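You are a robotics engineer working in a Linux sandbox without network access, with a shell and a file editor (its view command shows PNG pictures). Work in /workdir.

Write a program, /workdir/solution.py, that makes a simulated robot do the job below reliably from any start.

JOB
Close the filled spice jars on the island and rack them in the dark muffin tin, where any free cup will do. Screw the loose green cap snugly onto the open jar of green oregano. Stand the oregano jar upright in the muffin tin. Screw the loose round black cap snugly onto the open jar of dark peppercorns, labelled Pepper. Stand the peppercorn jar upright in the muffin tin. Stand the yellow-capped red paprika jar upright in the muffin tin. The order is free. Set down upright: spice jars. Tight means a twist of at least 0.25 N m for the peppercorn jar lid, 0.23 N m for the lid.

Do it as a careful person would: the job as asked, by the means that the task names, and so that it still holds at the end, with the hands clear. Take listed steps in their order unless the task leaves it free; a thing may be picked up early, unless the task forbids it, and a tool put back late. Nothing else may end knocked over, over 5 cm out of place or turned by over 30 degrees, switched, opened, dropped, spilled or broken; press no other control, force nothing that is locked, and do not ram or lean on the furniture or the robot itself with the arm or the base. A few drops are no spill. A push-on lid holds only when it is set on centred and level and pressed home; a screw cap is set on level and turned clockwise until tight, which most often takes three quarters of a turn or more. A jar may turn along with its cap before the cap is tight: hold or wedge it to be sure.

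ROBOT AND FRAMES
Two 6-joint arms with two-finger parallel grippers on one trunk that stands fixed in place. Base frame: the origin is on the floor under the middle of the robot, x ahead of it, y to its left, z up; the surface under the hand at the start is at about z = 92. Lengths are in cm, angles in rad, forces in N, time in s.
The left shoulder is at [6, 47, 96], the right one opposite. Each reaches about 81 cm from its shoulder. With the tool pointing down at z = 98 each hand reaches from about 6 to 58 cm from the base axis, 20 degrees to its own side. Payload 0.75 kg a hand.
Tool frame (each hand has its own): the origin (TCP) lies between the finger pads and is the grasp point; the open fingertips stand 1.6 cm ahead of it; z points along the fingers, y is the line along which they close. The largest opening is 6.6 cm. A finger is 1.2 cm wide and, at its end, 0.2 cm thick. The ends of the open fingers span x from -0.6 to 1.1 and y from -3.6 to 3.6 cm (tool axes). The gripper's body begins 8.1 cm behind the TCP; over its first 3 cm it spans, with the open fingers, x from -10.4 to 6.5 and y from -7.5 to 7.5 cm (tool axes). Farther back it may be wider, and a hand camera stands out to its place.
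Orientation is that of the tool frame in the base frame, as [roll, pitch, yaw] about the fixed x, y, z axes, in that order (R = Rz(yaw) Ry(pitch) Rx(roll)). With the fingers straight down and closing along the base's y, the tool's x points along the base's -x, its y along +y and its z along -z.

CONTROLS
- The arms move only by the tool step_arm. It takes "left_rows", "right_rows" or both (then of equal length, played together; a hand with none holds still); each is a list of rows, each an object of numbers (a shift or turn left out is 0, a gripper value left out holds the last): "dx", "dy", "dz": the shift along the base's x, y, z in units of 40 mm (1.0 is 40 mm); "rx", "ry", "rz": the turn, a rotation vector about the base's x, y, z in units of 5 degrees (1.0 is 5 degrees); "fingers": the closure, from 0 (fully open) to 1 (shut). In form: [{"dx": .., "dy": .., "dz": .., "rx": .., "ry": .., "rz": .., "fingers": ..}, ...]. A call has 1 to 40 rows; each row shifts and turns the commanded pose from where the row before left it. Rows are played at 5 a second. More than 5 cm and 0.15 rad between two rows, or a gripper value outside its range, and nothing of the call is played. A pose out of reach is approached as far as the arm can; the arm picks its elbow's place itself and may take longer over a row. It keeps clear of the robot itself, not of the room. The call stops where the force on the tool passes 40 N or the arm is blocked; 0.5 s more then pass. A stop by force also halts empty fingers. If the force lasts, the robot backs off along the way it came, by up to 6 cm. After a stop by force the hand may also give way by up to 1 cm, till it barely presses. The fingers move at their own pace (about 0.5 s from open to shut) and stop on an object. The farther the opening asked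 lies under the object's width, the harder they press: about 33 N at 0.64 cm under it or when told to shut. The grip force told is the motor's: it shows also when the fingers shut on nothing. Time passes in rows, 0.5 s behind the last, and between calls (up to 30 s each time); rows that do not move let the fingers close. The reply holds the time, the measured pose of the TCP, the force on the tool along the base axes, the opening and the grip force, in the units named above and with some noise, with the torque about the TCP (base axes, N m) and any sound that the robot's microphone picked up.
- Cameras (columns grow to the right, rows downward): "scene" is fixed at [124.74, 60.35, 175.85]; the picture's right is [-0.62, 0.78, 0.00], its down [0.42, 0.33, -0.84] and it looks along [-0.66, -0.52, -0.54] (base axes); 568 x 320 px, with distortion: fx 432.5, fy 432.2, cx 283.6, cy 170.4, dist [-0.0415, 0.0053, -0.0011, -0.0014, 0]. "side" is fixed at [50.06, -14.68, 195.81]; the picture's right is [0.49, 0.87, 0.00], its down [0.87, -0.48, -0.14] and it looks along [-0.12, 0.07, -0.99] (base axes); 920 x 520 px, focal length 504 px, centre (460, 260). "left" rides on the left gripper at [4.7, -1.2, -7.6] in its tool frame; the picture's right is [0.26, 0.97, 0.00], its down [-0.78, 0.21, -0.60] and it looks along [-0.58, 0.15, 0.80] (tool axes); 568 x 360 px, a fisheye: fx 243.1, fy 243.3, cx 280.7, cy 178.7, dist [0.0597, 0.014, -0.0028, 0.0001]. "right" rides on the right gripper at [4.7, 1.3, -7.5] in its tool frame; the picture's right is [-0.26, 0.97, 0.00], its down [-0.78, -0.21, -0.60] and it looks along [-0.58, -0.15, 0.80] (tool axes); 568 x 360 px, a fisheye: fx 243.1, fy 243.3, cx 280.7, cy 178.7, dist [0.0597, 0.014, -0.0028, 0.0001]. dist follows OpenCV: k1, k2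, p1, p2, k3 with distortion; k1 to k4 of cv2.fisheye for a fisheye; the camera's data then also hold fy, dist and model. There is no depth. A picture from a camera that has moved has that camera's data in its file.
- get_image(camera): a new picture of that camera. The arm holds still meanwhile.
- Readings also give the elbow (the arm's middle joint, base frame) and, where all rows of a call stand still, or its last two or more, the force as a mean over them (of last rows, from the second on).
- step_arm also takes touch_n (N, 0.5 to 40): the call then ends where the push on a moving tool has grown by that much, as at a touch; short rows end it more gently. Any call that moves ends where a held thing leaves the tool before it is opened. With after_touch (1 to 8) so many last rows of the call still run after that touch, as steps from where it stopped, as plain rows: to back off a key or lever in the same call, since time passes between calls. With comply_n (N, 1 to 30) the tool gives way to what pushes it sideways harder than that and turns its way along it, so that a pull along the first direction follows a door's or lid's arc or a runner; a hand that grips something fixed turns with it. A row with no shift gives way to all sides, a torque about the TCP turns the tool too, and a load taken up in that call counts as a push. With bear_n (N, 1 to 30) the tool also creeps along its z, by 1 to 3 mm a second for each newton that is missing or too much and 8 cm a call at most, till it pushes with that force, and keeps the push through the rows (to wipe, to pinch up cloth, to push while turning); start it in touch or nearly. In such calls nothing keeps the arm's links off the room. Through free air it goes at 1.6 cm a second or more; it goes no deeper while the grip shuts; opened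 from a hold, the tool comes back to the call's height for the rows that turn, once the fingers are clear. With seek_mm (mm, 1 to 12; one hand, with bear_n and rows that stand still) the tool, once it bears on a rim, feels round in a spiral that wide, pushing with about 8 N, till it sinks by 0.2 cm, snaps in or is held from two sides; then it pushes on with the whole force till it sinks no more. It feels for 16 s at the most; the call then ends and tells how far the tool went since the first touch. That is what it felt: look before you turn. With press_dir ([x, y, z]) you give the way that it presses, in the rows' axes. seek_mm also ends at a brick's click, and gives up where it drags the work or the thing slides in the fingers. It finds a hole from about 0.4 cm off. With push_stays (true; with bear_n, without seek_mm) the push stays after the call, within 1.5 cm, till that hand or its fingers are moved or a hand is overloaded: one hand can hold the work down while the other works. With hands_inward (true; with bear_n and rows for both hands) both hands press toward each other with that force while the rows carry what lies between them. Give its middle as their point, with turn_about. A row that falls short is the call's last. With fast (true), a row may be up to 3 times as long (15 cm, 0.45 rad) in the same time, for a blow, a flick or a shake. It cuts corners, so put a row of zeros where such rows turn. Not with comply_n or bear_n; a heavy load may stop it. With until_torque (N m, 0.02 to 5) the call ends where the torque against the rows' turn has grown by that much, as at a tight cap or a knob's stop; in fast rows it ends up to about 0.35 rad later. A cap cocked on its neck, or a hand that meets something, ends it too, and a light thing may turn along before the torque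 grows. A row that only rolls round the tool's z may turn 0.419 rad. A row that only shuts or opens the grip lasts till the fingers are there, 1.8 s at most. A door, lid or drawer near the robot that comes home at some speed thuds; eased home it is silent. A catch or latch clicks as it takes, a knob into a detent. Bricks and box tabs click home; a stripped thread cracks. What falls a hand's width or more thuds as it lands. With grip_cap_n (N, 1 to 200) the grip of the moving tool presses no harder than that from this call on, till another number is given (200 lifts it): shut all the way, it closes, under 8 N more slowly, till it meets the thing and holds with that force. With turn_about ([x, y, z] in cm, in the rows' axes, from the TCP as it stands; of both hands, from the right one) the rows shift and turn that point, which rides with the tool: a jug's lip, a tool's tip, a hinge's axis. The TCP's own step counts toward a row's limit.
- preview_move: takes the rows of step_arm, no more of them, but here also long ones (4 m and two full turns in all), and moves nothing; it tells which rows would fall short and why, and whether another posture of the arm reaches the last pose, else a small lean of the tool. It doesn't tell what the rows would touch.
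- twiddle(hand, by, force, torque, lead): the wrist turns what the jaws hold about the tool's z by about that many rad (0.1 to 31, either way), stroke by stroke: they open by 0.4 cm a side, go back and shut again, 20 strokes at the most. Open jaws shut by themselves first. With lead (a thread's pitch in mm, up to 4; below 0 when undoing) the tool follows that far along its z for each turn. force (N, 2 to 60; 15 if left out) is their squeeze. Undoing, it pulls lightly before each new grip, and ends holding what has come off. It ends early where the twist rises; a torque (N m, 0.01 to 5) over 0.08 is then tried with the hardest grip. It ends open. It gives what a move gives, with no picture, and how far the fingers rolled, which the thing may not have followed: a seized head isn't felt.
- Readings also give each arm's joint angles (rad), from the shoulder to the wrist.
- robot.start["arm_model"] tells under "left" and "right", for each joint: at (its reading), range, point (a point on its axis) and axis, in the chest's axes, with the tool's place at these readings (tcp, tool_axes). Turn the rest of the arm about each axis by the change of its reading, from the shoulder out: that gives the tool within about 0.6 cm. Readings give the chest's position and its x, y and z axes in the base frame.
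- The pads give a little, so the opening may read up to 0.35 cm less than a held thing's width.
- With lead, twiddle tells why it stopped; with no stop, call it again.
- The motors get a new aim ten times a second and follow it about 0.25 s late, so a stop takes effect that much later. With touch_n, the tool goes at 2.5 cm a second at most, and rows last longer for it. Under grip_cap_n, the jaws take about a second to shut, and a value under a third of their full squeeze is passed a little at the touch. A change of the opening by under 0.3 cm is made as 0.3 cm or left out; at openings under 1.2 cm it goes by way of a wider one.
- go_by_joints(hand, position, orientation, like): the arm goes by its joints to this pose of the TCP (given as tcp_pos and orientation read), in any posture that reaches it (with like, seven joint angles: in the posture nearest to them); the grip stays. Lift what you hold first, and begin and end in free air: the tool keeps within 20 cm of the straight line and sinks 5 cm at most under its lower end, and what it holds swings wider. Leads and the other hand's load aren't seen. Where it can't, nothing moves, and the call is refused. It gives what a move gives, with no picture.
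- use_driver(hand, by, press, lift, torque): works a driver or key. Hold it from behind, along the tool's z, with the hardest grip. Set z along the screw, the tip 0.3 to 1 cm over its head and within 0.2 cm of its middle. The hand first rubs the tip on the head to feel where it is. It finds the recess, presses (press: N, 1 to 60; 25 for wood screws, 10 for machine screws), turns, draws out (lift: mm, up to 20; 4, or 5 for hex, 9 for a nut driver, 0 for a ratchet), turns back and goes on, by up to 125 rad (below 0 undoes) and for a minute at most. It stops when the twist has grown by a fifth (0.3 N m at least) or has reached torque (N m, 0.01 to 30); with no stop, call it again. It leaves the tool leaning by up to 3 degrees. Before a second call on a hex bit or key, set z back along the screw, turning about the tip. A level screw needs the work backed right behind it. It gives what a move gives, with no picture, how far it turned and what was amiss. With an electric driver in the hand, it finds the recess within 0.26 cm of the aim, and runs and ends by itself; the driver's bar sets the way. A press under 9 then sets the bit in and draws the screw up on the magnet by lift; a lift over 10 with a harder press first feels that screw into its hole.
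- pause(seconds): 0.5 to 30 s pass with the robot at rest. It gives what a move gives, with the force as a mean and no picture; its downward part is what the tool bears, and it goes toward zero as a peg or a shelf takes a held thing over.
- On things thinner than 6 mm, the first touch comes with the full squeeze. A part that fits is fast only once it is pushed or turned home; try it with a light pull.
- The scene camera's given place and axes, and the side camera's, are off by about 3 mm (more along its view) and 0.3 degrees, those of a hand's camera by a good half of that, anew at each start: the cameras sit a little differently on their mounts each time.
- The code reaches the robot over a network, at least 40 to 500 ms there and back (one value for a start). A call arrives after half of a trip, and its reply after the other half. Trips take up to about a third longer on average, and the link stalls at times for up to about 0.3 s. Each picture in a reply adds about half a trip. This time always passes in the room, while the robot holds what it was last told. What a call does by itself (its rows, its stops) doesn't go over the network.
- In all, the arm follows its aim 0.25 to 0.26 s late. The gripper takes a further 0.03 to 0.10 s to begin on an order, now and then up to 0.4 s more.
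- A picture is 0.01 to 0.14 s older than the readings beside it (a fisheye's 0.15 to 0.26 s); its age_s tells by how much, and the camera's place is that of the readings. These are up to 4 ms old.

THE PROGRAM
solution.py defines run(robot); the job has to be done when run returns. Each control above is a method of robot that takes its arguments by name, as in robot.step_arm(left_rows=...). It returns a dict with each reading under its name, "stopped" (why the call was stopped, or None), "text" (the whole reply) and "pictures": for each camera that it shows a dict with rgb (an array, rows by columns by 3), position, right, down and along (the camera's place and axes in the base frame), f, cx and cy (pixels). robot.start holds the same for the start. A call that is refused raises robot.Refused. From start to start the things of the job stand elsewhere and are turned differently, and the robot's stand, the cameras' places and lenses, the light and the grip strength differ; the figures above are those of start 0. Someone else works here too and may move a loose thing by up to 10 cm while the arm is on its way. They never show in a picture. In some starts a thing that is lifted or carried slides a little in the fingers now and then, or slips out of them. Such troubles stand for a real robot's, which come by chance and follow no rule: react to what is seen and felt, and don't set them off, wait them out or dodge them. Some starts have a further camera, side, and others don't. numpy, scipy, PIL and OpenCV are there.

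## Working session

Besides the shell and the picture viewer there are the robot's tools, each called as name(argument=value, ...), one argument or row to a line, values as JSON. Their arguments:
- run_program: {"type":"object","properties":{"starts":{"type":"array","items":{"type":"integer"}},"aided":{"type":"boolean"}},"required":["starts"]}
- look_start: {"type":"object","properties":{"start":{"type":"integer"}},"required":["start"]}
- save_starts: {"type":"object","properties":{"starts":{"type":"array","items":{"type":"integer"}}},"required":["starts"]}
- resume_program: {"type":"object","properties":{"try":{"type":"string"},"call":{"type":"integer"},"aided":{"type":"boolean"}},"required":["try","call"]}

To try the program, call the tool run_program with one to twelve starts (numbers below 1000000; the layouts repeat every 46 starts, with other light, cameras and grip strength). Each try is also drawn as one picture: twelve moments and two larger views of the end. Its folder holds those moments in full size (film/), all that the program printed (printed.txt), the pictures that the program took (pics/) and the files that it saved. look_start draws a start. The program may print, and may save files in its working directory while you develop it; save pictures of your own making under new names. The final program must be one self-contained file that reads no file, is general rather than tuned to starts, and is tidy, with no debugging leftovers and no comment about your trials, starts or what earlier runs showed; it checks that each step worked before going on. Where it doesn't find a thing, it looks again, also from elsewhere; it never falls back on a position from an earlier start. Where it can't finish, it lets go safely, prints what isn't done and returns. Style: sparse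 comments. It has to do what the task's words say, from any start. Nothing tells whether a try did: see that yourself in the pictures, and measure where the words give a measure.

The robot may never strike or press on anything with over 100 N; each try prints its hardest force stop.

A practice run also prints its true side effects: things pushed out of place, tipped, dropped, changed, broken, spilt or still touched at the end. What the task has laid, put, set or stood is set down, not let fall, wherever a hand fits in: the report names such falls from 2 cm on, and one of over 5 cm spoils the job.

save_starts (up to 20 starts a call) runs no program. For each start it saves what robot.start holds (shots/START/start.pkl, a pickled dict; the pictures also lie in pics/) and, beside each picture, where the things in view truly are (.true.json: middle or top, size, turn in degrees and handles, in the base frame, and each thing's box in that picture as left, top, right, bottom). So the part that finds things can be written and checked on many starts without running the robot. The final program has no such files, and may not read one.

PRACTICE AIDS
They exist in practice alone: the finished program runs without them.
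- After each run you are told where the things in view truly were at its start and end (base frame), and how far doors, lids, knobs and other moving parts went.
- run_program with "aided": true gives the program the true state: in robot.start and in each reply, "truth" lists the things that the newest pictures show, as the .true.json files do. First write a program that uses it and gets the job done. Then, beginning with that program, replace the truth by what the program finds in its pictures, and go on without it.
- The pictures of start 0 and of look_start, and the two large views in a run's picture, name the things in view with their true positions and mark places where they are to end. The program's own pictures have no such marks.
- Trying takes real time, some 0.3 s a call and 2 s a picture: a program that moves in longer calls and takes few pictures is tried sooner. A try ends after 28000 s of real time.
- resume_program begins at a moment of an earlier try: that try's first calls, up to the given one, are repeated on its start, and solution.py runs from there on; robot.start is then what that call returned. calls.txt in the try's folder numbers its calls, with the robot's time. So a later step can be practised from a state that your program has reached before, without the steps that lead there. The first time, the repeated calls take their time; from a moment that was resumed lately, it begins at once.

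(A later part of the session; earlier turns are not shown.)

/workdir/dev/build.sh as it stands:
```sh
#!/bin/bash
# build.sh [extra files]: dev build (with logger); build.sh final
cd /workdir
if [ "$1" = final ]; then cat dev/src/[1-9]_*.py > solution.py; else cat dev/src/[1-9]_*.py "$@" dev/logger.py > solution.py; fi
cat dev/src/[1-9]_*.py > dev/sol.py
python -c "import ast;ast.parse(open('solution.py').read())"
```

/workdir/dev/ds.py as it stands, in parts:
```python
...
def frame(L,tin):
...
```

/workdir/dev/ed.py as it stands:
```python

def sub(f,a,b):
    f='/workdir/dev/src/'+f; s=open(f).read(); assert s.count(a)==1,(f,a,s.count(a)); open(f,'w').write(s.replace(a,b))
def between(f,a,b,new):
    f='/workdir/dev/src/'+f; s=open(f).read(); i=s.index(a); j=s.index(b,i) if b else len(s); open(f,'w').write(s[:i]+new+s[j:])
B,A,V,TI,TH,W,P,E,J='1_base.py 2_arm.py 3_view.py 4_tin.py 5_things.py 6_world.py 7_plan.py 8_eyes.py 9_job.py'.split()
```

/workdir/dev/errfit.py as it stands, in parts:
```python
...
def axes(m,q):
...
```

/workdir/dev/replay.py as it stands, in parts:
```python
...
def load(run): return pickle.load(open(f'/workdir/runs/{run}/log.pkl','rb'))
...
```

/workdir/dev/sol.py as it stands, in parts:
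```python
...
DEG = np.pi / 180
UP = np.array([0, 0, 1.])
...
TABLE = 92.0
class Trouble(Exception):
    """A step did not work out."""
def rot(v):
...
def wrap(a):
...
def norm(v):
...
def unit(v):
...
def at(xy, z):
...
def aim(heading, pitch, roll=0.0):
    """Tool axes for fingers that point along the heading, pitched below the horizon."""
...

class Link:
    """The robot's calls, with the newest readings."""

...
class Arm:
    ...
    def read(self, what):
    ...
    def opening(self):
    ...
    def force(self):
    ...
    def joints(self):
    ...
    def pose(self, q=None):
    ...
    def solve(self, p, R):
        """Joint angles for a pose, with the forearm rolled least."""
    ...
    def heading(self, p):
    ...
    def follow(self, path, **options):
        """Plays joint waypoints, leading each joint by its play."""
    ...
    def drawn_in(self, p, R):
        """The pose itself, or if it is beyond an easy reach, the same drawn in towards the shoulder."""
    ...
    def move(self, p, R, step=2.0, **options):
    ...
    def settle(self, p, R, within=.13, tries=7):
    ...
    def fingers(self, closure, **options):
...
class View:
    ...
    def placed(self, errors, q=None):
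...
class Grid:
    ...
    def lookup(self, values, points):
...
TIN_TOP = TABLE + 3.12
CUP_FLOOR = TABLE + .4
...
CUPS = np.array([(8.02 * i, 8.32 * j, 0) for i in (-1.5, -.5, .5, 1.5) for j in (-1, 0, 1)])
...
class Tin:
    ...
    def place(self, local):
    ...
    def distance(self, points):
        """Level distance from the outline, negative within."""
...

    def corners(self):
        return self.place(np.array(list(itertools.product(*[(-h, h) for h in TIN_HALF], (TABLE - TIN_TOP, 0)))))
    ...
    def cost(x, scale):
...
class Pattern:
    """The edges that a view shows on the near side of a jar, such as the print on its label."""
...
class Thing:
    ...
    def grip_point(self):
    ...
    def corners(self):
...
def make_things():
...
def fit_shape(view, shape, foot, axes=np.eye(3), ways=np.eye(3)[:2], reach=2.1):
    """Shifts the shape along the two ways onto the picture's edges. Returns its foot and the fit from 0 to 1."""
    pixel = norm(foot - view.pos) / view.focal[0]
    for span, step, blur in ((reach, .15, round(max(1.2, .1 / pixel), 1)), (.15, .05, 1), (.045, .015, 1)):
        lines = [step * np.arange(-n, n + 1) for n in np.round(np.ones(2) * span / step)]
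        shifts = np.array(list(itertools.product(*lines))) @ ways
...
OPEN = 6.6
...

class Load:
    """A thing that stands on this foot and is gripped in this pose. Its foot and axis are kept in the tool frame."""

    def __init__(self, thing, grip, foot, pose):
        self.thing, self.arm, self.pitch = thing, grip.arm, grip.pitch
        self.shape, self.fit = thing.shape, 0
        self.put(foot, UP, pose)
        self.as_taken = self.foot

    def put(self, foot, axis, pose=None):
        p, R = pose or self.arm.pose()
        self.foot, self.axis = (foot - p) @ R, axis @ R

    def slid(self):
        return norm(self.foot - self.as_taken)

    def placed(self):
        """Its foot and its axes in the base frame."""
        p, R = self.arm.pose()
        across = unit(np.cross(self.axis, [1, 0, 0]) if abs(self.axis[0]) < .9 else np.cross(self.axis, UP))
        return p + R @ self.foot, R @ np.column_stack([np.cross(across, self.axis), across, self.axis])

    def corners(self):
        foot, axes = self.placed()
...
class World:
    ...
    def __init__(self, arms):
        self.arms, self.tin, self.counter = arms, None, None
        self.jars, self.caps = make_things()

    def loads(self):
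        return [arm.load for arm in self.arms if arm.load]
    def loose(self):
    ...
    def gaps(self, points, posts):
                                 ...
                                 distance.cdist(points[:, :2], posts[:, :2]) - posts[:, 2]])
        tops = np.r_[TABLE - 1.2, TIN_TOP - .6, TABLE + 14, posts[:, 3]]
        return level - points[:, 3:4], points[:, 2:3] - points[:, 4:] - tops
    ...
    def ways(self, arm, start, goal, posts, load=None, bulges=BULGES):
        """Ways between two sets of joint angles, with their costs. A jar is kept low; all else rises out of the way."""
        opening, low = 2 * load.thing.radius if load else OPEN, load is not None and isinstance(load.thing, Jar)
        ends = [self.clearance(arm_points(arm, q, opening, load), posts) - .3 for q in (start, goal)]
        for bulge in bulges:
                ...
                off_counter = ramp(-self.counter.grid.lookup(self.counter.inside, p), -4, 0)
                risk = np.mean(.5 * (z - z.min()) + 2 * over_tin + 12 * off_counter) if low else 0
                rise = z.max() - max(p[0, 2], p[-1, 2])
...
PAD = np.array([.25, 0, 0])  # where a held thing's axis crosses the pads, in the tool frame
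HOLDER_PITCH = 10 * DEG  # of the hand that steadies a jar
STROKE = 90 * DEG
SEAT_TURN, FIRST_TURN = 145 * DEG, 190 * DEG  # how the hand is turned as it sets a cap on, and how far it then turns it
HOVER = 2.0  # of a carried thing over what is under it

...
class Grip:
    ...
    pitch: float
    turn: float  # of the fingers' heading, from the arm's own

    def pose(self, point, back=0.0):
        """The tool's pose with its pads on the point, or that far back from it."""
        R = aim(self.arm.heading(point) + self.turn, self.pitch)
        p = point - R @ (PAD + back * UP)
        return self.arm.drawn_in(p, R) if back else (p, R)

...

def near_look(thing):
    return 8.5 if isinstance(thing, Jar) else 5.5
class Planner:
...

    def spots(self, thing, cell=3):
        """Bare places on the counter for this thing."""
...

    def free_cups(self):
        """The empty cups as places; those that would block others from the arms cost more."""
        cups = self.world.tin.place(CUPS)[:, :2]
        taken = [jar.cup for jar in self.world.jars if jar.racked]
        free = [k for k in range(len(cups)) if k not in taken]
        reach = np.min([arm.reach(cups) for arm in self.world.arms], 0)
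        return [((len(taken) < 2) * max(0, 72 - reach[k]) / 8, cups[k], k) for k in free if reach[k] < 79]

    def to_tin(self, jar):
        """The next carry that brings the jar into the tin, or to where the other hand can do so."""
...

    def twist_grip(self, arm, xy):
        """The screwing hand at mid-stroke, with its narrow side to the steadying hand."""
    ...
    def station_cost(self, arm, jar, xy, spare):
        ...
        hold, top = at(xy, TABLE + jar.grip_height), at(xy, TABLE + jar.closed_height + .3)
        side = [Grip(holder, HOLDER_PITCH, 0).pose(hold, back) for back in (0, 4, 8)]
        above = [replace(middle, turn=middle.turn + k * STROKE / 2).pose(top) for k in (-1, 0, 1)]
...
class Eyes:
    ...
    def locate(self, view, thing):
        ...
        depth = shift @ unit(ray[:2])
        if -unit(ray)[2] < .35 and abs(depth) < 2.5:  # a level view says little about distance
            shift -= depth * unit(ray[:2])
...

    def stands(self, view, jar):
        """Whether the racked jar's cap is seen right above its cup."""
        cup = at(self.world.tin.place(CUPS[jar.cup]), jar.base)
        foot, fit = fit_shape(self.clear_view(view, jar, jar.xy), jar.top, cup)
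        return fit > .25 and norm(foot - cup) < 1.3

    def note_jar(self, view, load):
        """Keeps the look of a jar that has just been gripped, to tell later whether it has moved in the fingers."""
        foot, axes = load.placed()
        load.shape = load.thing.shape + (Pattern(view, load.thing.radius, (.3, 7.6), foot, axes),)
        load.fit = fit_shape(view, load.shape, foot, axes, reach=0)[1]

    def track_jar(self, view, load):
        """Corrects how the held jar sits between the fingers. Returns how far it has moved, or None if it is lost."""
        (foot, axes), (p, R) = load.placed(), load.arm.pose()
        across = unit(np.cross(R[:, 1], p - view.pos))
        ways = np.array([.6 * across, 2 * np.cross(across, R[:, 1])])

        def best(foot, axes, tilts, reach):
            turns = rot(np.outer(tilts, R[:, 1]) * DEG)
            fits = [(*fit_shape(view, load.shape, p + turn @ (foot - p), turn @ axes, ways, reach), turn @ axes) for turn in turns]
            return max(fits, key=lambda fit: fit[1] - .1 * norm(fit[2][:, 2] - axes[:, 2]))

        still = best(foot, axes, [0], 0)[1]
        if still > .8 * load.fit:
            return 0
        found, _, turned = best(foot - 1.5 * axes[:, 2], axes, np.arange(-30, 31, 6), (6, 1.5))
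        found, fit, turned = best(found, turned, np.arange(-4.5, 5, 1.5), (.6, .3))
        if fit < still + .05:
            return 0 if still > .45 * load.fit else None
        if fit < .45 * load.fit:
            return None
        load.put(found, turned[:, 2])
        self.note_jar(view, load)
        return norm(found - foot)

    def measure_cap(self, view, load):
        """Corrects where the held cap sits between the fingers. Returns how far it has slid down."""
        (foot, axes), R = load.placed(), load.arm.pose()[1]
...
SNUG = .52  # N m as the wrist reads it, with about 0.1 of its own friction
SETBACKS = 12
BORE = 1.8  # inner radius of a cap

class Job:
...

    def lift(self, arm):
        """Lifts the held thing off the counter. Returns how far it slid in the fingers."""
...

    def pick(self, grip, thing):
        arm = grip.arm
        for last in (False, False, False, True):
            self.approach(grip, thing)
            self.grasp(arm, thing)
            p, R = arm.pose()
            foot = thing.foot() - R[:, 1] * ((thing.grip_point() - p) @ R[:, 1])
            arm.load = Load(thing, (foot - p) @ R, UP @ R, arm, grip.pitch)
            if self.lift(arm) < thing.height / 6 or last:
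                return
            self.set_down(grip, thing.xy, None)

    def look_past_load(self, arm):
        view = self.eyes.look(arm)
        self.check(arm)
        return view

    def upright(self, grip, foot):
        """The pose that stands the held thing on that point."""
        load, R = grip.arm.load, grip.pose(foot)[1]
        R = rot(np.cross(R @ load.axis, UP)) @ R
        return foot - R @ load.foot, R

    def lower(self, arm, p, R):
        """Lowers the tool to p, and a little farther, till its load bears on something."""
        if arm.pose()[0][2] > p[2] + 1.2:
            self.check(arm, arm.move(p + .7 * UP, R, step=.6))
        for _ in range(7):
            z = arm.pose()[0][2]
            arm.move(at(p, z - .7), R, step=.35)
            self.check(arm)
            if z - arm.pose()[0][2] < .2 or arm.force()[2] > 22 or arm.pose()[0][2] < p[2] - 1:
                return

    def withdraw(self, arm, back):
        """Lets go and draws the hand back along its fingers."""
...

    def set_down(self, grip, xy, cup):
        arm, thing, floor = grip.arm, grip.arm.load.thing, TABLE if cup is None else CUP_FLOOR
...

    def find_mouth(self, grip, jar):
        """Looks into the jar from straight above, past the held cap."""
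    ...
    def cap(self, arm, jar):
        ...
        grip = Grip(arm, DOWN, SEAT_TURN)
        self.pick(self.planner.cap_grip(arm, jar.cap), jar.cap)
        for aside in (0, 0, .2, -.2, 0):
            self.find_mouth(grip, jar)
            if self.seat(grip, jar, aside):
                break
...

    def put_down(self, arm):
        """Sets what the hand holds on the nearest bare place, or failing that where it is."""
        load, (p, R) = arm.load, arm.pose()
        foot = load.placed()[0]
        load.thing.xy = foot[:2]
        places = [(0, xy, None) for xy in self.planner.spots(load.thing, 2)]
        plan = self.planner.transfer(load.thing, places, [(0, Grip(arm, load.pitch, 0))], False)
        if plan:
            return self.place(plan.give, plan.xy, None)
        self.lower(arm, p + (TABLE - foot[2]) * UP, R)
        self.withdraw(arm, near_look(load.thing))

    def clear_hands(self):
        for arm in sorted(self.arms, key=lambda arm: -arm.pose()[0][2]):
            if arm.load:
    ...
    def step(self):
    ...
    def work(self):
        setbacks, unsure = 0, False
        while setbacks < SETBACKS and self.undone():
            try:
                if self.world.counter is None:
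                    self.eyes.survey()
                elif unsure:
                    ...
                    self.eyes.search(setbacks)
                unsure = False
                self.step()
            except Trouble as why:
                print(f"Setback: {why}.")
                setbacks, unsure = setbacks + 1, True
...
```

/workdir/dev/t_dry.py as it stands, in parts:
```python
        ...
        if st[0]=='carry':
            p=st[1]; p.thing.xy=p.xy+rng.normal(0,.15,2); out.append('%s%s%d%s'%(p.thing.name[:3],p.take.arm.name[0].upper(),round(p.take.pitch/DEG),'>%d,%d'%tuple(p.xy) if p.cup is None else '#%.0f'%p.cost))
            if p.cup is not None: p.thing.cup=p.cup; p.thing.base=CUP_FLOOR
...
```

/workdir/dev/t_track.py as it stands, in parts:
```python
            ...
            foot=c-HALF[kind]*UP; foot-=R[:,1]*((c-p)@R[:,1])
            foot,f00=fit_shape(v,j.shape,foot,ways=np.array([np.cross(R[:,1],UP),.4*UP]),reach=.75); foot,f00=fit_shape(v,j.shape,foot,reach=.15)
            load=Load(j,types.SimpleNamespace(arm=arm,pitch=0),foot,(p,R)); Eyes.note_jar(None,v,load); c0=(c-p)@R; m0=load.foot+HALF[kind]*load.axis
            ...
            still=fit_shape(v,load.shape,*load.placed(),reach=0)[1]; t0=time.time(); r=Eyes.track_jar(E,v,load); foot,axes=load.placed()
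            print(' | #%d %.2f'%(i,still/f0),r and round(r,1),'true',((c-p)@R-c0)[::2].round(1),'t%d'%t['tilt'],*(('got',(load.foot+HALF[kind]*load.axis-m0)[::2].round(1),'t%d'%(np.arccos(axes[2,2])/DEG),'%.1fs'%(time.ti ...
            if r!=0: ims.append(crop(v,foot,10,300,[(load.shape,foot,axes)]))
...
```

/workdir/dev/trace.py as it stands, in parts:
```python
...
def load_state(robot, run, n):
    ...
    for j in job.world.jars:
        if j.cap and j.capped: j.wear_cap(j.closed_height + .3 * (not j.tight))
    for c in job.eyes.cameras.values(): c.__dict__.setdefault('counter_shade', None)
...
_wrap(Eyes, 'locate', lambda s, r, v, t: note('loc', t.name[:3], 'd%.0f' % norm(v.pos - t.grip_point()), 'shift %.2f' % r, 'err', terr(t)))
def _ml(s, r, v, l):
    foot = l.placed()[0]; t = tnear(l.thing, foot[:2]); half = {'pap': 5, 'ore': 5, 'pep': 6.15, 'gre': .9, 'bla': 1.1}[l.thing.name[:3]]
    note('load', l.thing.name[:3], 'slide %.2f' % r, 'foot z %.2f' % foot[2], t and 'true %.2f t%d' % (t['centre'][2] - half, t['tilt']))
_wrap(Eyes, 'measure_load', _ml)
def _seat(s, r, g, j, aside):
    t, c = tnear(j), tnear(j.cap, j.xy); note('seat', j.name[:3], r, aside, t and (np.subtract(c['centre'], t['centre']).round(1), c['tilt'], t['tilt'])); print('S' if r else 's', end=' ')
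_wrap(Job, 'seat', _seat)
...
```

View /tmp/m1.png

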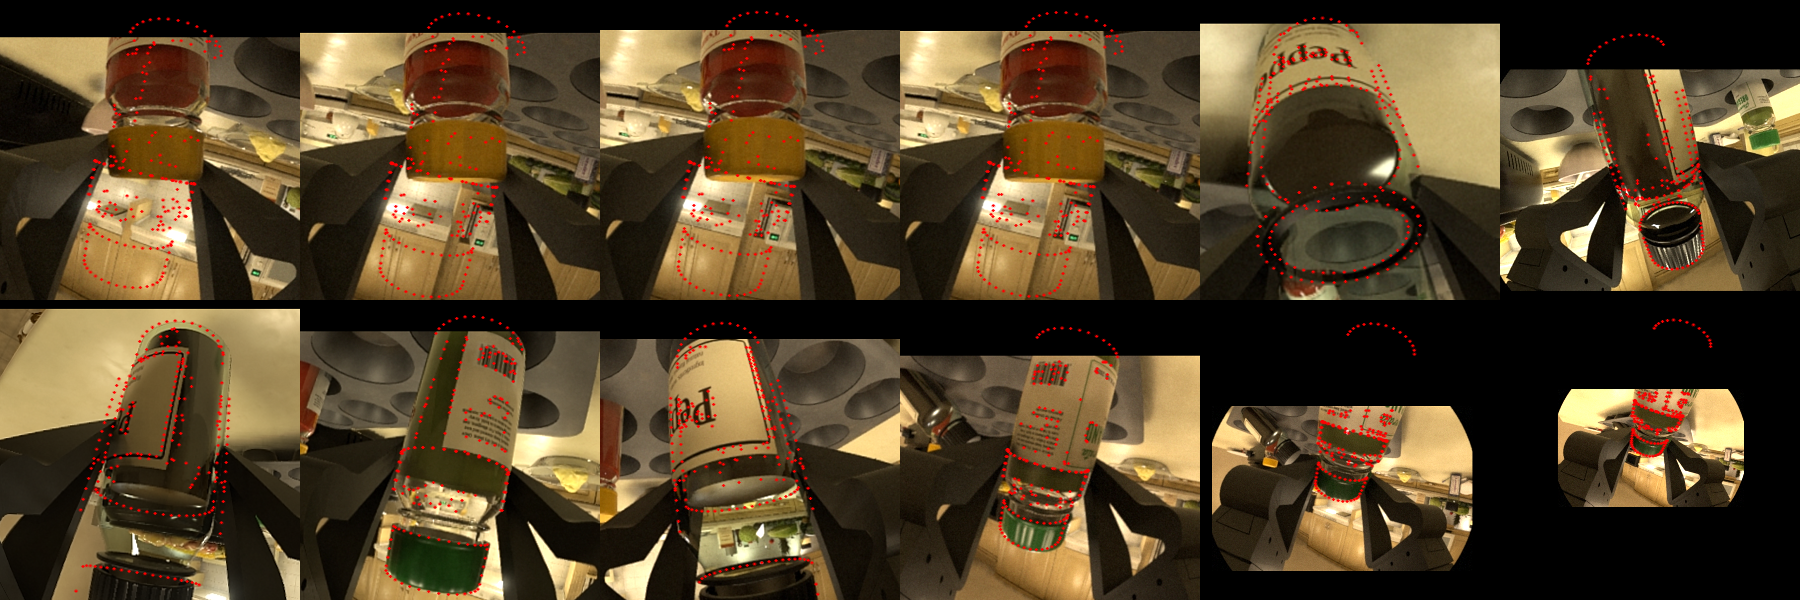

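```bash
cd /workdir; python - <<'EOF'
import sys; sys.path.insert(0,'/workdir/dev')
from ed import *
sub(TH,"np.round(np.ones(2) * span / step)","np.round(np.ones(len(ways)) * span / step)")
sub(TH,"along the two ways onto","along the ways onto")
between(E,"    def note_jar(self","    def measure_cap(",'''    def note_jar(self, view, load):
        """Keeps the look of a held jar, to tell later whether it has moved in the fingers."""
        load.shape = load.thing.shape + (Pattern(view, load.thing.radius, (.3, 7.6), *load.placed()),)
        load.fit = fit_shape(view, load.shape, *load.placed(), np.zeros((1, 3)), 0)[1]

    def track_jar(self, view, load):
        """Corrects how the held jar sits between the fingers. Returns how far it has moved, or None if it is lost."""
        (foot, axes), (p, R) = load.placed(), load.arm.pose()
        across = unit(np.cross(R[:, 1], p - view.pos))
        ways = np.array([.6 * across, 2 * np.cross(across, R[:, 1]), R[:, 1]])

        def best(foot, axes, tilts, reach):
            fits = [(*fit_shape(view, load.shape, p + turn @ (foot - p), turn @ axes, ways, reach), turn @ axes)
                    for turn in rot(np.outer(tilts, R[:, 1]) * DEG)]
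            return max(fits, key=lambda fit: fit[1] - .1 * norm(fit[2][:, 2] - axes[:, 2]))

        still = fit_shape(view, load.shape, foot, axes, ways / 2, 0)[1]
        if still > .8 * load.fit:
            return 0
        found, _, turned = best(foot - 1.5 * axes[:, 2], axes, np.arange(-30, 31, 6), (6, 1.5, 0))
        found, fit, turned = best(found, turned, np.arange(-4.5, 5, 1.5), (.6, .3, 0))
        self.dbg = still, fit
        if max(fit, still) < .22:
            return None
        if fit < still + .07:
            load.fit = still
            return 0
        load.put(found, turned[:, 2])
        self.note_jar(view, load)
        return norm(found - foot)

''')
s=open('dev/t_track.py').read()
s=s.replace("foot,f00=fit_shape(v,j.shape,foot,reach=.15)","foot,f00=fit_shape(v,j.shape,foot,reach=.6)").replace("print(' | #%d %.2f'%(i,still/f0),","print(' | #%d'%i,np.array(getattr(E,'dbg',[])),")
open('dev/t_track.py','w').write(s)
EOF
dev/build.sh final; rm -f /tmp/m1.png; python dev/t_track.py | grep -v "| #[0-9]* \[\] 0 true [^|]*$"
```

```text
1 #121 papC p36 n67 fit 0.25/0.50 | #125 [0.2 0.3] 0 true [-0.6 -0.1] t2
6 #65 papC p35 n100 fit 0.37/0.62
6 #229 oreC p37 n63 fit 0.38/0.61 | #233 [0.5 0.5] 0 true [ 0.2 -0. ] t1
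6 #267 pep p60 n100 fit 0.26/0.51 | #270 [0.1 0.3] 2.7 true [1.7 2.1] t7 got [1.8 2.2] t7 1.2s
6 #382 pepC p36 n70 fit 0.27/0.51 | #385 [0.2 0.4] 2.1 true [-0.2 -0. ] t21 got [-0.1 -0.1] t19 1.0s
7 #68 papC p48 n56 fit 0.47/0.60 | #72 [0.4 0.4] 0 true [-0.2 -0. ] t0
9 #342 oreC p37 n100 fit 0.48/0.67 | #345 [0.1 0.5] 0.4 true [0.6 0. ] t2 got [0.4 0.1] t2 1.0s
10 #71 papC p37 n74 fit 0.40/0.60 | #74 [0.4 0.4] 0 true [-0.1  0. ] t0
10 #258 pepC p47 n100 fit 0.39/0.66 | #261 [0.4 0.3] 0 true [0.1 0.1] t1
10 #707 oreC p37 n80 fit 0.50/0.68 | #710 [0.1 0.3] 5.6 true [ 4.  -1.3] t41 got [ 3.7 -0.3] t32 0.9s | #716 [0.2 0.5] 1.0 true [ 3.9 -1.7] t46 got [ 3.6 -0.7] t39 1.0s
11 #862 pepC p60 n100 fit 0.38/0.62 | #865 [0.4 0.5] 0.2 true [0.3 0.1] t0 got [0.1 0.1] t0 1.0s
13 #64 papC p35 n73 fit 0.39/0.64 | #67 [0.5 0.5] 0 true [0.2 0.1] t0
13 #97 pep p75 n25 fit 0.52/0.55 | #100 [0.4 0.4] 0 true [ 0. -0.] t0
13 #304 oreC p36 n61 fit 0.42/0.63 | #308 [0.5 0.5] 0 true [0.5 0.1] t1
```

```bash
cd /workdir; sed -i 's/np.array(getattr(E,.dbg.,\[\]))/np.round(getattr(E,"dbg",[]),2).tolist()/' dev/t_track.py; python dev/t_track.py 022_start2 022_start10 022_start6 | grep -E "got|None"; python dev/t_show.py 022_start2 left 92 101 spijar-12 | cut -c1-150; grep -E "^#(8|9)[0-9] " runs/022_start2/details.txt; python -c "
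import pickle,numpy as np
np.set_printoptions(precision=2,suppress=True)
for r in (2,7,13):
  c,t=pickle.load(open('runs/022_start%d/cal.pkl'%r,'rb')); print(r,[np.r_[c[k][:9]*57.3,c[k][9:]] for k in('left','right')])"
```

```text
2 #102 papC p26 n100 fit 0.53/0.69 | #106 [0.02, 0.29] 4.5 true [4.1 2.5] t13 got [3.8 2.3] t7 1.2s | #112 [0.34, 0.39] 0 true [3.8 3.2] t18 | #122 [] 0 true [3.9 3.2] t19 | #131 [] 0 true [3.9 3. ] t17
10 #562 oreC p35 n100 fit 0.54/0.69 | #565 [0.09, 0.5] 1.6 true [ 0.2 -0.1] t17 got [ 0.2 -0.1] t17 1.0s | #571 [] 0 true [ 0.2 -0.1] t16
10 #608 oreC p36 n97 fit 0.52/0.68 | #611 [0.31, 0.56] 0.4 true [ 0.3 -0.2] t1 got [ 0.3 -0.3] t1 1.0s | #617 [] 0 true [ 0.3 -0.2] t1
10 #707 oreC p37 n80 fit 0.50/0.68 | #710 [0.07, 0.35] 5.6 true [ 4.  -1.3] t41 got [ 3.7 -0.3] t32 1.1s | #716 [0.17, 0.47] 1.0 true [ 3.9 -1.7] t46 got [ 3.6 -0.7] t39 1.1s
6 #267 pep p60 n100 fit 0.26/0.51 | #270 [0.12, 0.34] 2.7 true [1.7 2.1] t7 got [1.8 2.2] t7 1.1s
6 #382 pepC p36 n70 fit 0.27/0.51 | #385 [0.2, 0.35] 2.1 true [-0.2 -0. ] t21 got [-0.1 -0.1] t19 0.9s
92 paus 0 {'seconds': 0.5} t226.4 [ 32.7  -9.9 100.5] F [-6. 15. -0.] o6.61 g0 spijar [ 37.3 -12.3  97. ] t0
93 get_image {'camera': 'left'}
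94 step 5  t229.0 [ 34.6 -13.7  98.3] F [-6. 17. -2.] o6.61 g0 spijar [ 37.3 -12.3  97. ] t0
95 step 1  t230.1 [ 34.6 -13.8  98.5] F [-5. 18.  1.] o6.61 g0 spijar [ 37.3 -12.3  97. ] t0
96 step 1  t231.1 [ 34.6 -13.8  98.5] F [  4. -14.  -3.] o6.61 g0 spijar [ 37.3 -12.3  97. ] t0
97 step 1  t232.2 [ 34.6 -13.7  98.4] F [  6. -17.  -2.] o6.61 g0 spijar [ 37.3 -12.3  97. ] t0
98 step 1  t233.3 [ 34.5 -13.7  98.4] F [ 4. -8. -6.] o6.61 g0 spijar [ 37.3 -12.3  97. ] t0
99 step 2  t234.9 [ 34.5 -13.6  98.4] F [ 3. -7. -2.] o4.17 g26 spijar [ 36.4 -12.6  97. ] t0
100 step 3  t236.3 [ 34.4 -13.8 100.1] F [ -0.  -0. -10.] o4.17 g26 spijar [ 36.8 -12.7  98.9] t0
101 paus 0 {'seconds': 0.5} t237.7 [ 34.4 -13.8 100.2] F [ -0.  -0. -10.] o4.17 g26 spijar [ 36.7 -12.8  99.1] t0
#84 spot pap 0.65 [ 36.88 -12.15]
#84 spot ore 0.41 [38.58 25.38]
#84 spot gre 0.66 [39.54 17.48]
#84 spot pep 0.29 [47.92  9.35]
#84 spot bla 0.64 [39.35  3.4 ]
#87 loc pap d22 shift 0.09 err [-0.5   0.18]
#90 loc pap d17 shift 0.25 err [-0.72  0.05]
#93 loc pap d13 shift 0.29 err [-0.47  0.2 ]
#99 grasp pap 4.17
2 [array([ 2.38, -0.4 , -0.63, -5.22,  3.74,  0.21,  0.1 , -0.1 , -0.  ,
       -0.17,  0.06,  0.13]), array([ 2.02,  0.07,  0.4 , -4.08, -0.43,  0.16, -0.12, -0.18, -0.03,
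        0.17,  0.21, -0.11])]
7 [array([-0.08, -0.22, -0.05,  0.68, -1.07, -1.08, -0.08,  0.07, -0.02,
        0.03,  0.1 , -0.08]), array([-0.66, -0.27,  0.23,  2.61, -1.59,  1.29, -0.17, -0.34, -0.01,
        0.09,  0.07, -0.02])]
13 [array([ 0.61, -0.18, -0.49, -2.33, -1.96,  1.64, -0.1 , -0.05, -0.02,
        0.06,  0.12,  0.02]), array([-0.11, -0.1 ,  0.14, -0.68, -1.3 ,  0.14, -0.18, -0.13, -0.01,
       -0.02,  0.02,  0.07])]
```

```bash
cd /workdir; python - <<'EOF'
import sys; sys.path.insert(0,'/workdir/dev')
from ed import *
# load
between(W,"class Load:","    def corners(self):",'''class Load:
    """A thing that stands on this foot and is gripped in this pose. Its foot and axis are kept in the tool frame."""

    def __init__(self, thing, grip, foot, pose):
        self.thing, self.arm, self.pitch = thing, grip.arm, grip.pitch
        self.shape, self.fit, self.seen = thing.shape, 0, True
        self.put(foot, UP, pose)
        self.as_taken = self.foot, self.axis

    def put(self, foot, axis, pose=None):
        p, R = pose or self.arm.pose()
        self.foot, self.axis = (foot - p) @ R, axis @ R

    def slid(self):
        return norm(self.foot - self.as_taken[0])

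    def placed(self, as_taken=False):
        """Its foot and its axes in the base frame."""
        (p, R), (foot, axis) = self.arm.pose(), self.as_taken if as_taken else (self.foot, self.axis)
        ahead = unit(np.cross([0, 1, 0], axis))
        return p + R @ foot, R @ np.column_stack([ahead, np.cross(axis, ahead), axis])

''')
sub(W,'''        opening, low = 2 * load.thing.radius if load else OPEN, load is not None and isinstance(load.thing, Jar)
''','''        opening, low = 2 * load.thing.radius if load else OPEN, load is not None
''')
sub(W,"A jar is kept low; all else rises out of the way.","A load is kept low; an empty hand rises.")
sub(W,"2 * over_tin + 12","4 * over_tin + 12")
sub(W,"TIN_TOP - .6, TABLE + 14","TIN_TOP - .8, TABLE + 14")
sub(E,'''        found, _, turned = best(foot - 1.5 * axes[:, 2], axes, np.arange(-30, 31, 6), (6, 1.5, 0))
''','''        taken, upright = load.placed(as_taken=True)
        found, _, turned = best(taken - 2 * upright[:, 2], upright, np.arange(-30, 31, 6), (6, 1.5, 0))
''')
between(E,"        self.dbg = still, fit","    def measure_cap(",'''        if max(fit, still) < .22:
            load.put(taken - (load.thing.height - load.thing.grip_height - .5) * upright[:, 2], upright[:, 2])
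            load.seen = False
        elif fit > still + .07:
            load.put(found, turned[:, 2])
            load.seen = True
            self.note_jar(view, load)
        elif load.seen:
            load.fit = still
        return norm(load.placed()[0] - foot)

''')
sub(E,'''"""Corrects how the held jar sits between the fingers. Returns how far it has moved, or None if it is lost."""''','''"""Corrects how the held jar sits in the fingers; unseen, it is taken to hang by its top. Returns the change."""''')
sub(E,"abs(depth) < 2.5:","abs(depth) < 3:")
# planner
sub(P,"HOVER = 2.0","HOVER = 1.9")
sub(P,'''    turn: float  # of the fingers' heading, from the arm's own

    def pose(self, point, back=0.0):
        """The tool's pose with its pads on the point, or that far back from it."""
        R = aim(self.arm.heading(point) + self.turn, self.pitch)
        p = point - R @ (PAD + back * UP)
''','''    turn: float = 0  # of the fingers' heading, from the arm's own
    higher: float = 0

    def pose(self, point, back=0.0):
        """The tool's pose with its pads on the point, or that far back from it."""
        R = aim(self.arm.heading(point) + self.turn, self.pitch)
        p = point + self.higher * UP - R @ (PAD + back * UP)
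''')
sub(P,"HOLDER_PITCH = 10 * DEG  # of the hand that steadies a jar\n","")
sub(P,'''def near_look(thing):''','''def steadying(arm):
    """The grip from the side that keeps a jar from turning."""
    return Grip(arm, 10 * DEG, higher=.9)


def near_look(thing):''')
sub(P,"Grip(holder, HOLDER_PITCH, 0).pose(hold, back)","steadying(holder).pose(hold, back)")
between(P,"    def free_cups(self):","    def to_tin(self",'''    def free_cups(self):
        """The empty cups as places; the longer the way to them over the tin, the more they cost."""
        tin, taken = self.world.tin, [jar.cup for jar in self.world.jars if jar.racked] + self.world.blocked
        cups = tin.place(CUPS)[:, :2]
        over_tin = (tin.distance(cups[:, None] - np.arange(30)[:, None] * [1, 0]) < 0).sum(1)
        reach = np.min([arm.reach(cups) for arm in self.world.arms], 0)
        return [(max(0, over_tin[k] - 7) / 4, cups[k], k) for k in range(len(cups)) if k not in taken and reach[k] < 79]

''')
sub(W,"        self.jars, self.caps = make_things()\n","        self.jars, self.caps = make_things()\n        self.blocked = []  # cups where a jar may lie\n")
# job
sub(J,"Grip(holder, HOLDER_PITCH, 0)","steadying(holder)")
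between(J,"    def lift(self, arm):","    def look_past_load(",'''    def pick(self, grip, thing):
        arm = grip.arm
        self.approach(grip, thing)
        self.grasp(arm, thing)
        p, R = arm.pose()
        foot = thing.foot() - R[:, 1] * ((thing.grip_point() - p) @ R[:, 1])
        arm.load = Load(thing, grip, foot, (p, R))
        if isinstance(thing, Jar):
            view = self.eyes.picture(arm.name)
            found, fit = fit_shape(view, thing.shape, foot, reach=.6)
            arm.load = Load(thing, grip, found if fit > .25 else foot, (p, R))
            self.eyes.note_jar(view, arm.load)

    def watch(self, arm, view=None):
        """Looks at the held thing. Returns how far it has moved in the fingers."""
        self.check(arm)
        measure = self.eyes.track_jar if isinstance(arm.load.thing, Jar) else self.eyes.measure_cap
        return measure(view or self.eyes.picture(arm.name), arm.load)

    def over_tin(self, load):
        return self.world.tin.distance(load.placed()[0]) < load.thing.radius + .3

    def lift(self, arm):
        """Lifts the held thing clear of what is under it. Tells whether it still sits well in the fingers."""
        load = arm.load
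        for _ in range(3):
            rise = (TIN_TOP if self.over_tin(load) else TABLE) + HOVER - load.placed()[0][2]
            if rise < .8:
                break
            p, R = arm.pose()
            self.check(arm, arm.move(*arm.drawn_in(p + (rise + .3) * UP, R), step=.7))
            self.watch(arm)
        return load.slid() < load.thing.height / 6

''')
between(J,"    def lower(self, arm","    def withdraw(",'''    def haul(self, grip, foot, anyhow):
        """Carries the held thing in short stretches, with a look at it after each. Gives up if it slides far."""
        arm, load = grip.arm, grip.arm.load
        for _ in range(8):
            if not (anyhow or self.over_tin(load) or load.slid() < load.thing.height / 6):
                return False
            if self.lift(arm) or anyhow or self.over_tin(load):
                path = self.world.route(arm, arm.solve(*self.upright(grip, foot)))[1:]
                while path:
                    n = 2 if self.world.tin.distance(load.placed()[0]) < 9 else 4
                    self.check(arm, arm.follow(halved([arm.joints()] + path[:n])))
                    path = path[n:]
                    if self.watch(arm) > .4:
                        break
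                else:
                    return True
        raise Trouble(f"the {load.thing.name} keeps sliding in the fingers")

    def lower(self, arm, p, R):
        """Lowers the tool to p, and a little farther, till its load bears on something."""
        lowest = p[2] - 1 - (0 if arm.load.seen else arm.load.slid())
        if arm.pose()[0][2] > p[2] + 1.2:
            self.check(arm, arm.move(p + .7 * UP, R, step=.6))
        for _ in range(12):
            z = arm.pose()[0][2]
            arm.move(at(p, z - .7), R, step=.35)
            self.check(arm)
            if z - arm.pose()[0][2] < .2 or arm.force()[2] > 22 or arm.pose()[0][2] < lowest:
                return

''')
between(J,"    def set_down(self","    def find_mouth(",'''    def set_down(self, grip, xy, cup=None):
        arm, thing, floor = grip.arm, grip.arm.load.thing, TABLE if cup is None else CUP_FLOOR
        self.lower(arm, *self.upright(grip, at(xy, floor)))
        if isinstance(thing, Jar):
            self.watch(arm)
            foot, axes = arm.load.placed()
            if arm.load.seen and (foot[2] > floor + 1.6 or axes[2, 2] < np.cos(14 * DEG)):
                raise Trouble(f"the {thing.name} does not go down")
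            thing.cup = cup
        thing.xy, thing.base = arm.load.placed()[0][:2], floor
        self.withdraw(arm, near_look(thing))

    def sink(self, grip, xy):
        """Lowers the held jar into a cup, and tells whether it went in without catching."""
        arm = grip.arm
        arm.settle(*self.upright(grip, at(xy, TIN_TOP + HOVER / 2)), within=.25, tries=4)
        for height in (2.1, 1):
            self.check(arm, arm.move(*self.upright(grip, at(xy, CUP_FLOOR + height)), step=.4))
            if self.watch(arm) > .5:
                foot = arm.load.placed()[0]
                return norm(foot - at(xy, CUP_FLOOR)) < 1.2
        return True

    def rack(self, grip, cup):
        arm, jar = grip.arm, grip.arm.load.thing
        for _ in range(4):
            if not self.haul(grip, self.world.tin.place(CUPS[cup]) + HOVER * UP, False) or not arm.load.seen:
                break
            self.eyes.check_tin(self.look_past_load(arm))
            xy = self.world.tin.place(CUPS[cup])[:2]
            if self.sink(grip, xy):
                self.set_down(grip, xy, cup)
                return self.eyes.check_racked(self.eyes.look(arm), jar)
        self.put_down(arm)

    def carry(self, plan):
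        arm = plan.take.arm
        self.pick(plan.take, plan.thing)
        if plan.cup is not None:
            self.rack(plan.give, plan.cup)
        elif self.haul(plan.give, at(plan.xy, TABLE + HOVER), False):
            self.set_down(plan.give, plan.xy)
        else:
            self.put_down(arm)

''')
sub(J,'''        self.pick(self.planner.cap_grip(arm, jar.cap), jar.cap)
''','''        self.pick(self.planner.cap_grip(arm, jar.cap), jar.cap)
        if not self.lift(arm):
            return self.put_down(arm)
''')
between(J,"    def put_down(self","    def clear_hands(",'''    def put_down(self, arm):
        """Sets what the hand holds on the counter: where it is, if there is room, or else on the nearest bare place."""
        load, (p, R) = arm.load, arm.pose()
        load.thing.xy = xy = load.placed()[0][:2]
        grip = Grip(arm, load.pitch, wrap(np.arctan2(-R[0, 1], R[1, 1]) - arm.heading(xy)))
        if not self.planner.has_room(load.thing, xy):
            places = [(0, xy, None) for xy in self.planner.spots(load.thing, 2)]
            plan = self.planner.transfer(load.thing, places, [(0, grip)], False)
            if plan:
                grip, xy = plan.give, plan.xy
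                self.haul(grip, at(xy, TABLE + HOVER), True)
        self.set_down(grip, xy)

''')
between(P,"    def spots(self","    def free_cups(",'''    def has_room(self, thing, xy, spare=0):
        world = self.world
        good = (world.counter.grid.lookup(world.counter.room, xy) >= 3.5 + spare) & (world.tin.distance(xy) > 3 + spare)
        for other in world.standing():
            if other is not thing:
                good &= norm(xy - other.xy) > 5.5 + spare
        return good

    def spots(self, thing, cell=3):
        """Bare places on the counter for this thing."""
        xy = self.world.counter.grid.xy[::cell, ::cell].reshape(-1, 2)
        return xy[self.has_room(thing, xy, 2) & (xy[:, 0] < self.world.tin.x)]

''')
sub(A,'''class Link:''','''def halved(path):
    """The same way in twice as many steps."""
    return path[:1] + [q for a, b in zip(path, path[1:]) for q in ((a + b) / 2, b)]


class Link:''')
between(E,"    def stands(self","    def note_jar(",'''    def stands(self, view, jar):
        """Whether the racked jar's cap is seen right above its cup."""
        cup = at(self.world.tin.place(CUPS[jar.cup]), jar.base)
        foot, fit = fit_shape(self.clear_view(view, jar, jar.xy), jar.top, cup)
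        return fit > .25 and norm(foot - cup) < 1.3

    def check_racked(self, view, jar):
        if not self.stands(view, jar):
            raise Moved(f"the {jar.name} cannot be made out in its cup")

''')
sub(J,'''        setbacks, unsure = 0, False
        while setbacks < SETBACKS and self.undone():
''','''        setbacks, unsure = 0, False
        for _ in range(STEPS):
            if setbacks == SETBACKS or not (unsure or self.undone()):
                return
''')
sub(J,'''                unsure = False
                self.step()
''','''                unsure = False
                if self.undone():
                    self.step()
''')
sub(J,"SETBACKS = 12\n","STEPS, SETBACKS = 45, 12\n")
s=open('dev/trace.py').read()
i=s.index('def _ml('); j=s.index('def _seat(')
s=s[:i]+'''def _ml(s, r, v, l):
    foot, axes = l.placed(); t = tnear(l.thing, foot[:2]); half = {'pap': 5, 'ore': 5, 'pep': 6.15, 'gre': .9, 'bla': 1.1}[l.thing.name[:3]]
    note('load', l.thing.name[:3], 'moved %.2f fit %.2f' % (r, l.fit), 'foot', foot.round(1), 't%d' % (np.arccos(min(1, axes[2, 2])) / DEG), t and 'err %s t%d' % ((foot + half * axes[:, 2] - t['centre']).round(1), t['tilt']), 'o%.2f' % l.arm.opening())
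    if r > .4: print('~%.1f%s' % (r, '' if l.seen else '?'), end=' ')
_wrap(Eyes, 'measure_cap', _ml); _wrap(Eyes, 'track_jar', _ml)
'''+s[j:]
s=s.replace("j.closed_height + .3 *","j.closed_height + .2 *")
open('dev/trace.py','w').write(s)
EOF
dev/build.sh final; sed -i "s/'#%.0f'%p.cost/'=%d#%.0f'%(p.cup,p.cost)/" dev/t_dry.py; (python dev/t_dry.py 0 $(seq 0 2 45) > /tmp/d0.txt &  python dev/t_dry.py 0 $(seq 1 2 45) > /tmp/d1.txt; wait); cat /tmp/d0.txt /tmp/d1.txt | sort -n
```

```text
0 papR60=9#1 Cl Tl oreL26=0#1 Cr Tr pepL36=6#1 4s
1 papR36=2#4 Cl oreL60>34,24 Tl oreL60=11#1 pepL60>40,14 Cl Tl pepL48=5#1 5s
2 papL48=3#3 Cl oreL60>38,22 Tl oreL48=0#2 pepL60>42,16 Cl Tl pepL36=9#2 5s
3 papR36=2#2 oreL60>36,20 Cl Tl oreL60=8#1 pepR48>38,-12 Cr Tr pepR60>36,-10 pepR60>36,-10 pepR60>36,-10 pepR60>36,-10 pepR60>36,-10 pepR60>36,-10 pepR60>36,-10 pepR60>36,-10 LOOP 16s
4 papL48=8#3 Cl oreL60>38,22 Tl oreL60=11#1 pepL60>42,16 Cl Tl pepL26=2#2 7s
5 papL36=5#1 Cl oreL60>34,22 Tl oreL60=8#1 pepL60>38,12 Cl Tl pepL60=11#0 2s
6 papR60=9#1 Cl oreL60>34,12 Tl oreL60=0#1 pepR60>42,-16 Cr Tr pepR48=3#1 8s
7 papL48=3#3 greL78>38,16 Cl oreL60>40,18 Tl oreL60=0#2 pepL60>42,16 Cl Tl pepL36=9#1 10s
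9 papR60=9#1 oreL60>40,14 Cl Tl oreL26=0#1 pepR60>42,-16 Cr Tr pepR48=3#1 9s
10 papR60=9#1 Cr Tr pepR36=3#2 oreL60>38,12 greR66>38,4 Cl Tl oreL36=0#1 8s
11 papR60=2#1 Cl oreL60>36,20 Tl oreL60=11#1 pepR60>38,-12 Cr Tr pepL36=5#2 4s
12 papR26=9#1 greR54>34,8 Cl Tl oreL60=0#1 pepL36>38,-12 Cr Tr pepL48=6#1 6s
13 papR36=2#1 pepR48>38,12 Cl Tl pepL75=11#2 Cl Tl oreL60=5#1 1s
14 papR48>44,-2 papL36=11#2 Cl oreL60>34,24 Tl oreL60=5#1 pepL60>40,14 Cl Tl pepL36=9#8 2s
15 papR60>36,-10 papL48=5#1 pepR60>40,-14 blaR78>34,-2 Cr Tr pepR26=2#1 oreL60>36,10 Cl Tl oreL26=11#1 16s
16 papR75=9#3 Cl Tl oreL26=0#1 Cr Tr pepR36=3#2 4s
17 papR26=2#5 blaR54>40,6 Cl Tl pepL60=8#0 Cl oreL60>42,20 Tl oreL60=11#2 1s
18 papL60=10#1 Cl oreL75>38,20 Tl oreL60=11#2 Cl pepL60>38,22 Tl pepL60=9#1 7s
19 papR60=10#1 Cl oreL60>32,20 Tl oreL48=9#1 pepR60>36,-10 Cr Tr pepR60=11#0 4s
20 papR60=2#1 oreL60>40,14 greR66>38,6 Cl Tl pepR60>48,-24 oreR36=8#2 Cr pepR60>42,-20 Tr STUCK 5s
21 papL60=10#2 Cl Cl pepL60>38,22 Tl pepL60=11#1 oreL60>34,24 Tl oreL48=9#5 32s
22 papR60>40,-14 papL36=0#4 Cl Tl oreL36=6#1 pepR60>38,-12 blaL66>45,12 blaL66>38,-4 Cr Tr pepR26=9#2 7s
23 papR26=9#3 Cl oreL60>38,22 Tl oreL60=0#1 pepL60>40,14 Cl Tl pepL48=6#1 6s
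24 papR60=9#1 pepR60>42,-20 Cr Tr pepR48=3#0 oreR60>38,-12 Cr Tr oreL36=0#1 10s
25 papR48=6#1 Cr pepR60>28,-20 Tr pepR60=9#0 oreL60>36,10 Cl Tl oreL26=0#1 4s
26 papR60>36,-10 papL36=9#5 Cl oreL60>38,22 Tl oreL60=0#1 pepL60>36,10 Cl Tl pepL48=6#1 11s
27 papR36=9#3 Cl oreL60>38,22 Tl oreL60=3#1 pepL60>42,16 Cl Tl pepL60=0#0 6s
28 papL60=0#1 Cl oreL60>38,16 Tl oreL75=9#2 Cl pepL60>42,20 Tl pepL60=6#0 7s
29 papL36=2#1 Cl Tl pepL60=11#0 Cl oreL60>38,22 Tl oreL36=5#1 1s
30 papR36=9#2 Cl Tl oreL60=0#1 pepR60>40,-14 Cr Tr pepL36=6#1 5s
31 papL36=6#4 Cl oreL60>38,22 Tl oreL60=0#1 pepL48>42,18 Cl Tl STUCK 3s
33 papL48=6#1 Cl oreL60>38,22 Tl oreL60=0#1 pepL48>38,12 Cl Tl pepR26=9#2 7s
34 papR60>40,-2 papL36=5#5 Cl oreL60>38,22 Tl oreL60=11#1 pepL60>42,16 Cl Tl STUCK 8s
35 papL60=3#2 Cl Tl pepL60=9#0 Cl oreL60>38,22 Tl oreL60=0#2 5s
37 papR60=1#1 Cl pepR60>40,-14 Tl oreL60=2#1 Cr Tr pepR60=0#0 6s
38 papR26=2#1 Cl oreL60>34,24 Tl oreL60=8#1 pepL60>40,14 Cl Tl pepL60=11#0 4s
39 papR75=2#2 Cr pepR60>36,-10 Tr pepR36=11#1 oreR60>48,-22 Cr oreR60>42,-20 Tr oreR36=8#1 13s
40 papR36=9#1 Cl Tl oreL60=3#1 blaR78>40,-14 Cr Tr pepL60=0#6 3s
41 Cl oreL60>38,22 Tl oreL60=3#1 pepL60>40,14 papL26=9#3 Cl Tl pepL60=0#0 6s
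42 papR26=9#1 Cl Tl oreL60=3#1 pepL60>40,14 Cl Tl pepL60=0#0 1s
43 papR60>40,-18 papL26=0#5 pepR60>40,-14 blaL54>38,-6 Cr Tr pepR26=9#1 oreL60>46,22 Cl oreL60>42,20 Tl oreL36=6#1 19s
44 papR26=9#1 Cl oreL60>38,22 Tl oreL60=0#1 pepL60>42,16 Cl Tl pepL36=6#1 6s
```

```bash
cd /workdir; python - <<'EOF'
import sys; sys.path.insert(0,'/workdir/dev')
from ed import *
between(P,"    def to_tin(self","    def twist_grip(",'''    def cups_for(self, jar, later):
        """The cups that the jar can be stood in, best first, each with its cost and the cost of racking the later jars."""
        world, home, options = self.world, (jar.xy, jar.base, jar.cup), []
        for cost, xy, cup in sorted(self.free_cups(), key=lambda place: place[0]):
            ease = min(self.best_grip(arm, pitch * DEG, jar, at(xy, CUP_FLOOR), 1.5, world.loose())[0]
                       for arm, pitch in itertools.product(world.arms, (60, 48, 36, 26)))
            if ease < np.inf:
                jar.xy, jar.base, jar.cup = xy, CUP_FLOOR, cup
                onward = self.outlook(later)
                jar.xy, jar.base, jar.cup = home
                yield cost + onward, ease, xy, cup

    def outlook(self, jars):
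        """The cost of racking these jars."""
        least = 15 * len(jars)
        for cost, ease, _, _ in self.cups_for(jars[0], jars[1:]) if jars else ():
            least = min(least, cost + ease)
            if least < 1.5 * len(jars):
                break
        return least

    def to_tin(self, jar):
        """The next carry that brings the jar into the tin, or to where a hand can do so."""
        cups = list(self.cups_for(jar, [other for other in self.world.jars if other is not jar and not other.racked]))
        cups = [(cost - min(option[0] for option in cups), xy, cup) for cost, _, xy, cup in cups]
        best = self.transfer(jar, cups)
        if best and best.cost < 6:
            return best
        home, takes, relays = jar.xy, list(self.ways_to_take(jar)), []
        spots = self.spots(jar, 4)
        spots = spots[norm(spots - home) > 6]
        for arm in self.world.arms:
            ease = abs(arm.reach(spots) - 55) / 10 + norm(spots - home) / 12
            for xy in spots[np.argsort(ease)[:6]]:
                jar.xy = xy
                onward = self.transfer(jar, cups, [way for way in self.ways_to_take(jar) if way[1].arm is arm])
                jar.xy = home
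                if onward:
                    relays.append((onward.cost + 3, xy, None))
        relay = self.transfer(jar, relays, takes)
        return min(filter(None, (best, relay)), key=lambda plan: plan.cost, default=None)

''')
sub(P,"world, home, options = self.world, (jar.xy, jar.base, jar.cup), []","world, home = self.world, (jar.xy, jar.base, jar.cup)")
sub(P,'''"""The cups that the jar can be stood in, best first, each with its cost and the cost of racking the later jars."""''','''"""The cups that the jar can be stood in, each with its cost, which counts the later jars too, and the grip's."""''')
EOF
dev/build.sh final; (python dev/t_dry.py 0 $(seq 0 2 45) > /tmp/d0.txt &  python dev/t_dry.py 0 $(seq 1 2 45) > /tmp/d1.txt; wait); cat /tmp/d0.txt /tmp/d1.txt | sort -n > /tmp/dd.txt; grep -E "STUCK|LOOP|#([5-9]|[1-9][0-9])| [2-9][0-9]s" /tmp/dd.txt; awk '{n+=NF-2} END{print n/NR}' /tmp/dd.txt; grep -o "=[0-9]*" /tmp/dd.txt | sort | uniq -c | tr '\n' ' '
```

```text
17 papR26=2#5 blaR54>40,6 Cl Tl pepL60=11#1 Cl oreL60>42,20 Tl oreL36=5#1 1s
20 papR48=1#4 oreL60>40,14 greR66>38,6 Cl Tl oreR36=2#5 pepR60>48,-24 Cr pepR60>42,-20 Tr pepR36=8#2 5s
21 papL60=11#2 Cl Cl pepL60>38,22 Tl pepL60=10#1 oreL60>34,24 Tl oreL60=4#5 30s
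26 papL36=9#7 Cl oreL60>38,22 Tl oreL36=6#1 pepL60>36,10 Cl Tl pepL60=0#0 11s
29 papL36=5#1 Cl Tl pepL60=11#0 Cl oreL60>38,22 Tl oreL36=2#6 1s
31 papL36=6#5 Cl oreL60>38,22 Tl oreL36=3#1 pepL48>42,18 Cl Tl pepL48=0#1 3s
34 papR60>44,-6 papL48=10#5 Cl oreL60>38,22 Tl oreL36=5#1 pepL60>42,16 Cl Tl pepL60=11#0 10s
43 papR60>40,-10 papL48=3#2 pepR60>40,-14 blaL54>38,-6 Cr Tr pepR26=9#1 oreL60>46,22 Cl oreL60>42,20 Tl oreL60=0#1 23s
9.07143
     24 =0       3 =1       4 =10      16 =11      13 =2      13 =3       1 =4      10 =5      14 =6       4 =8      24 =9 
```

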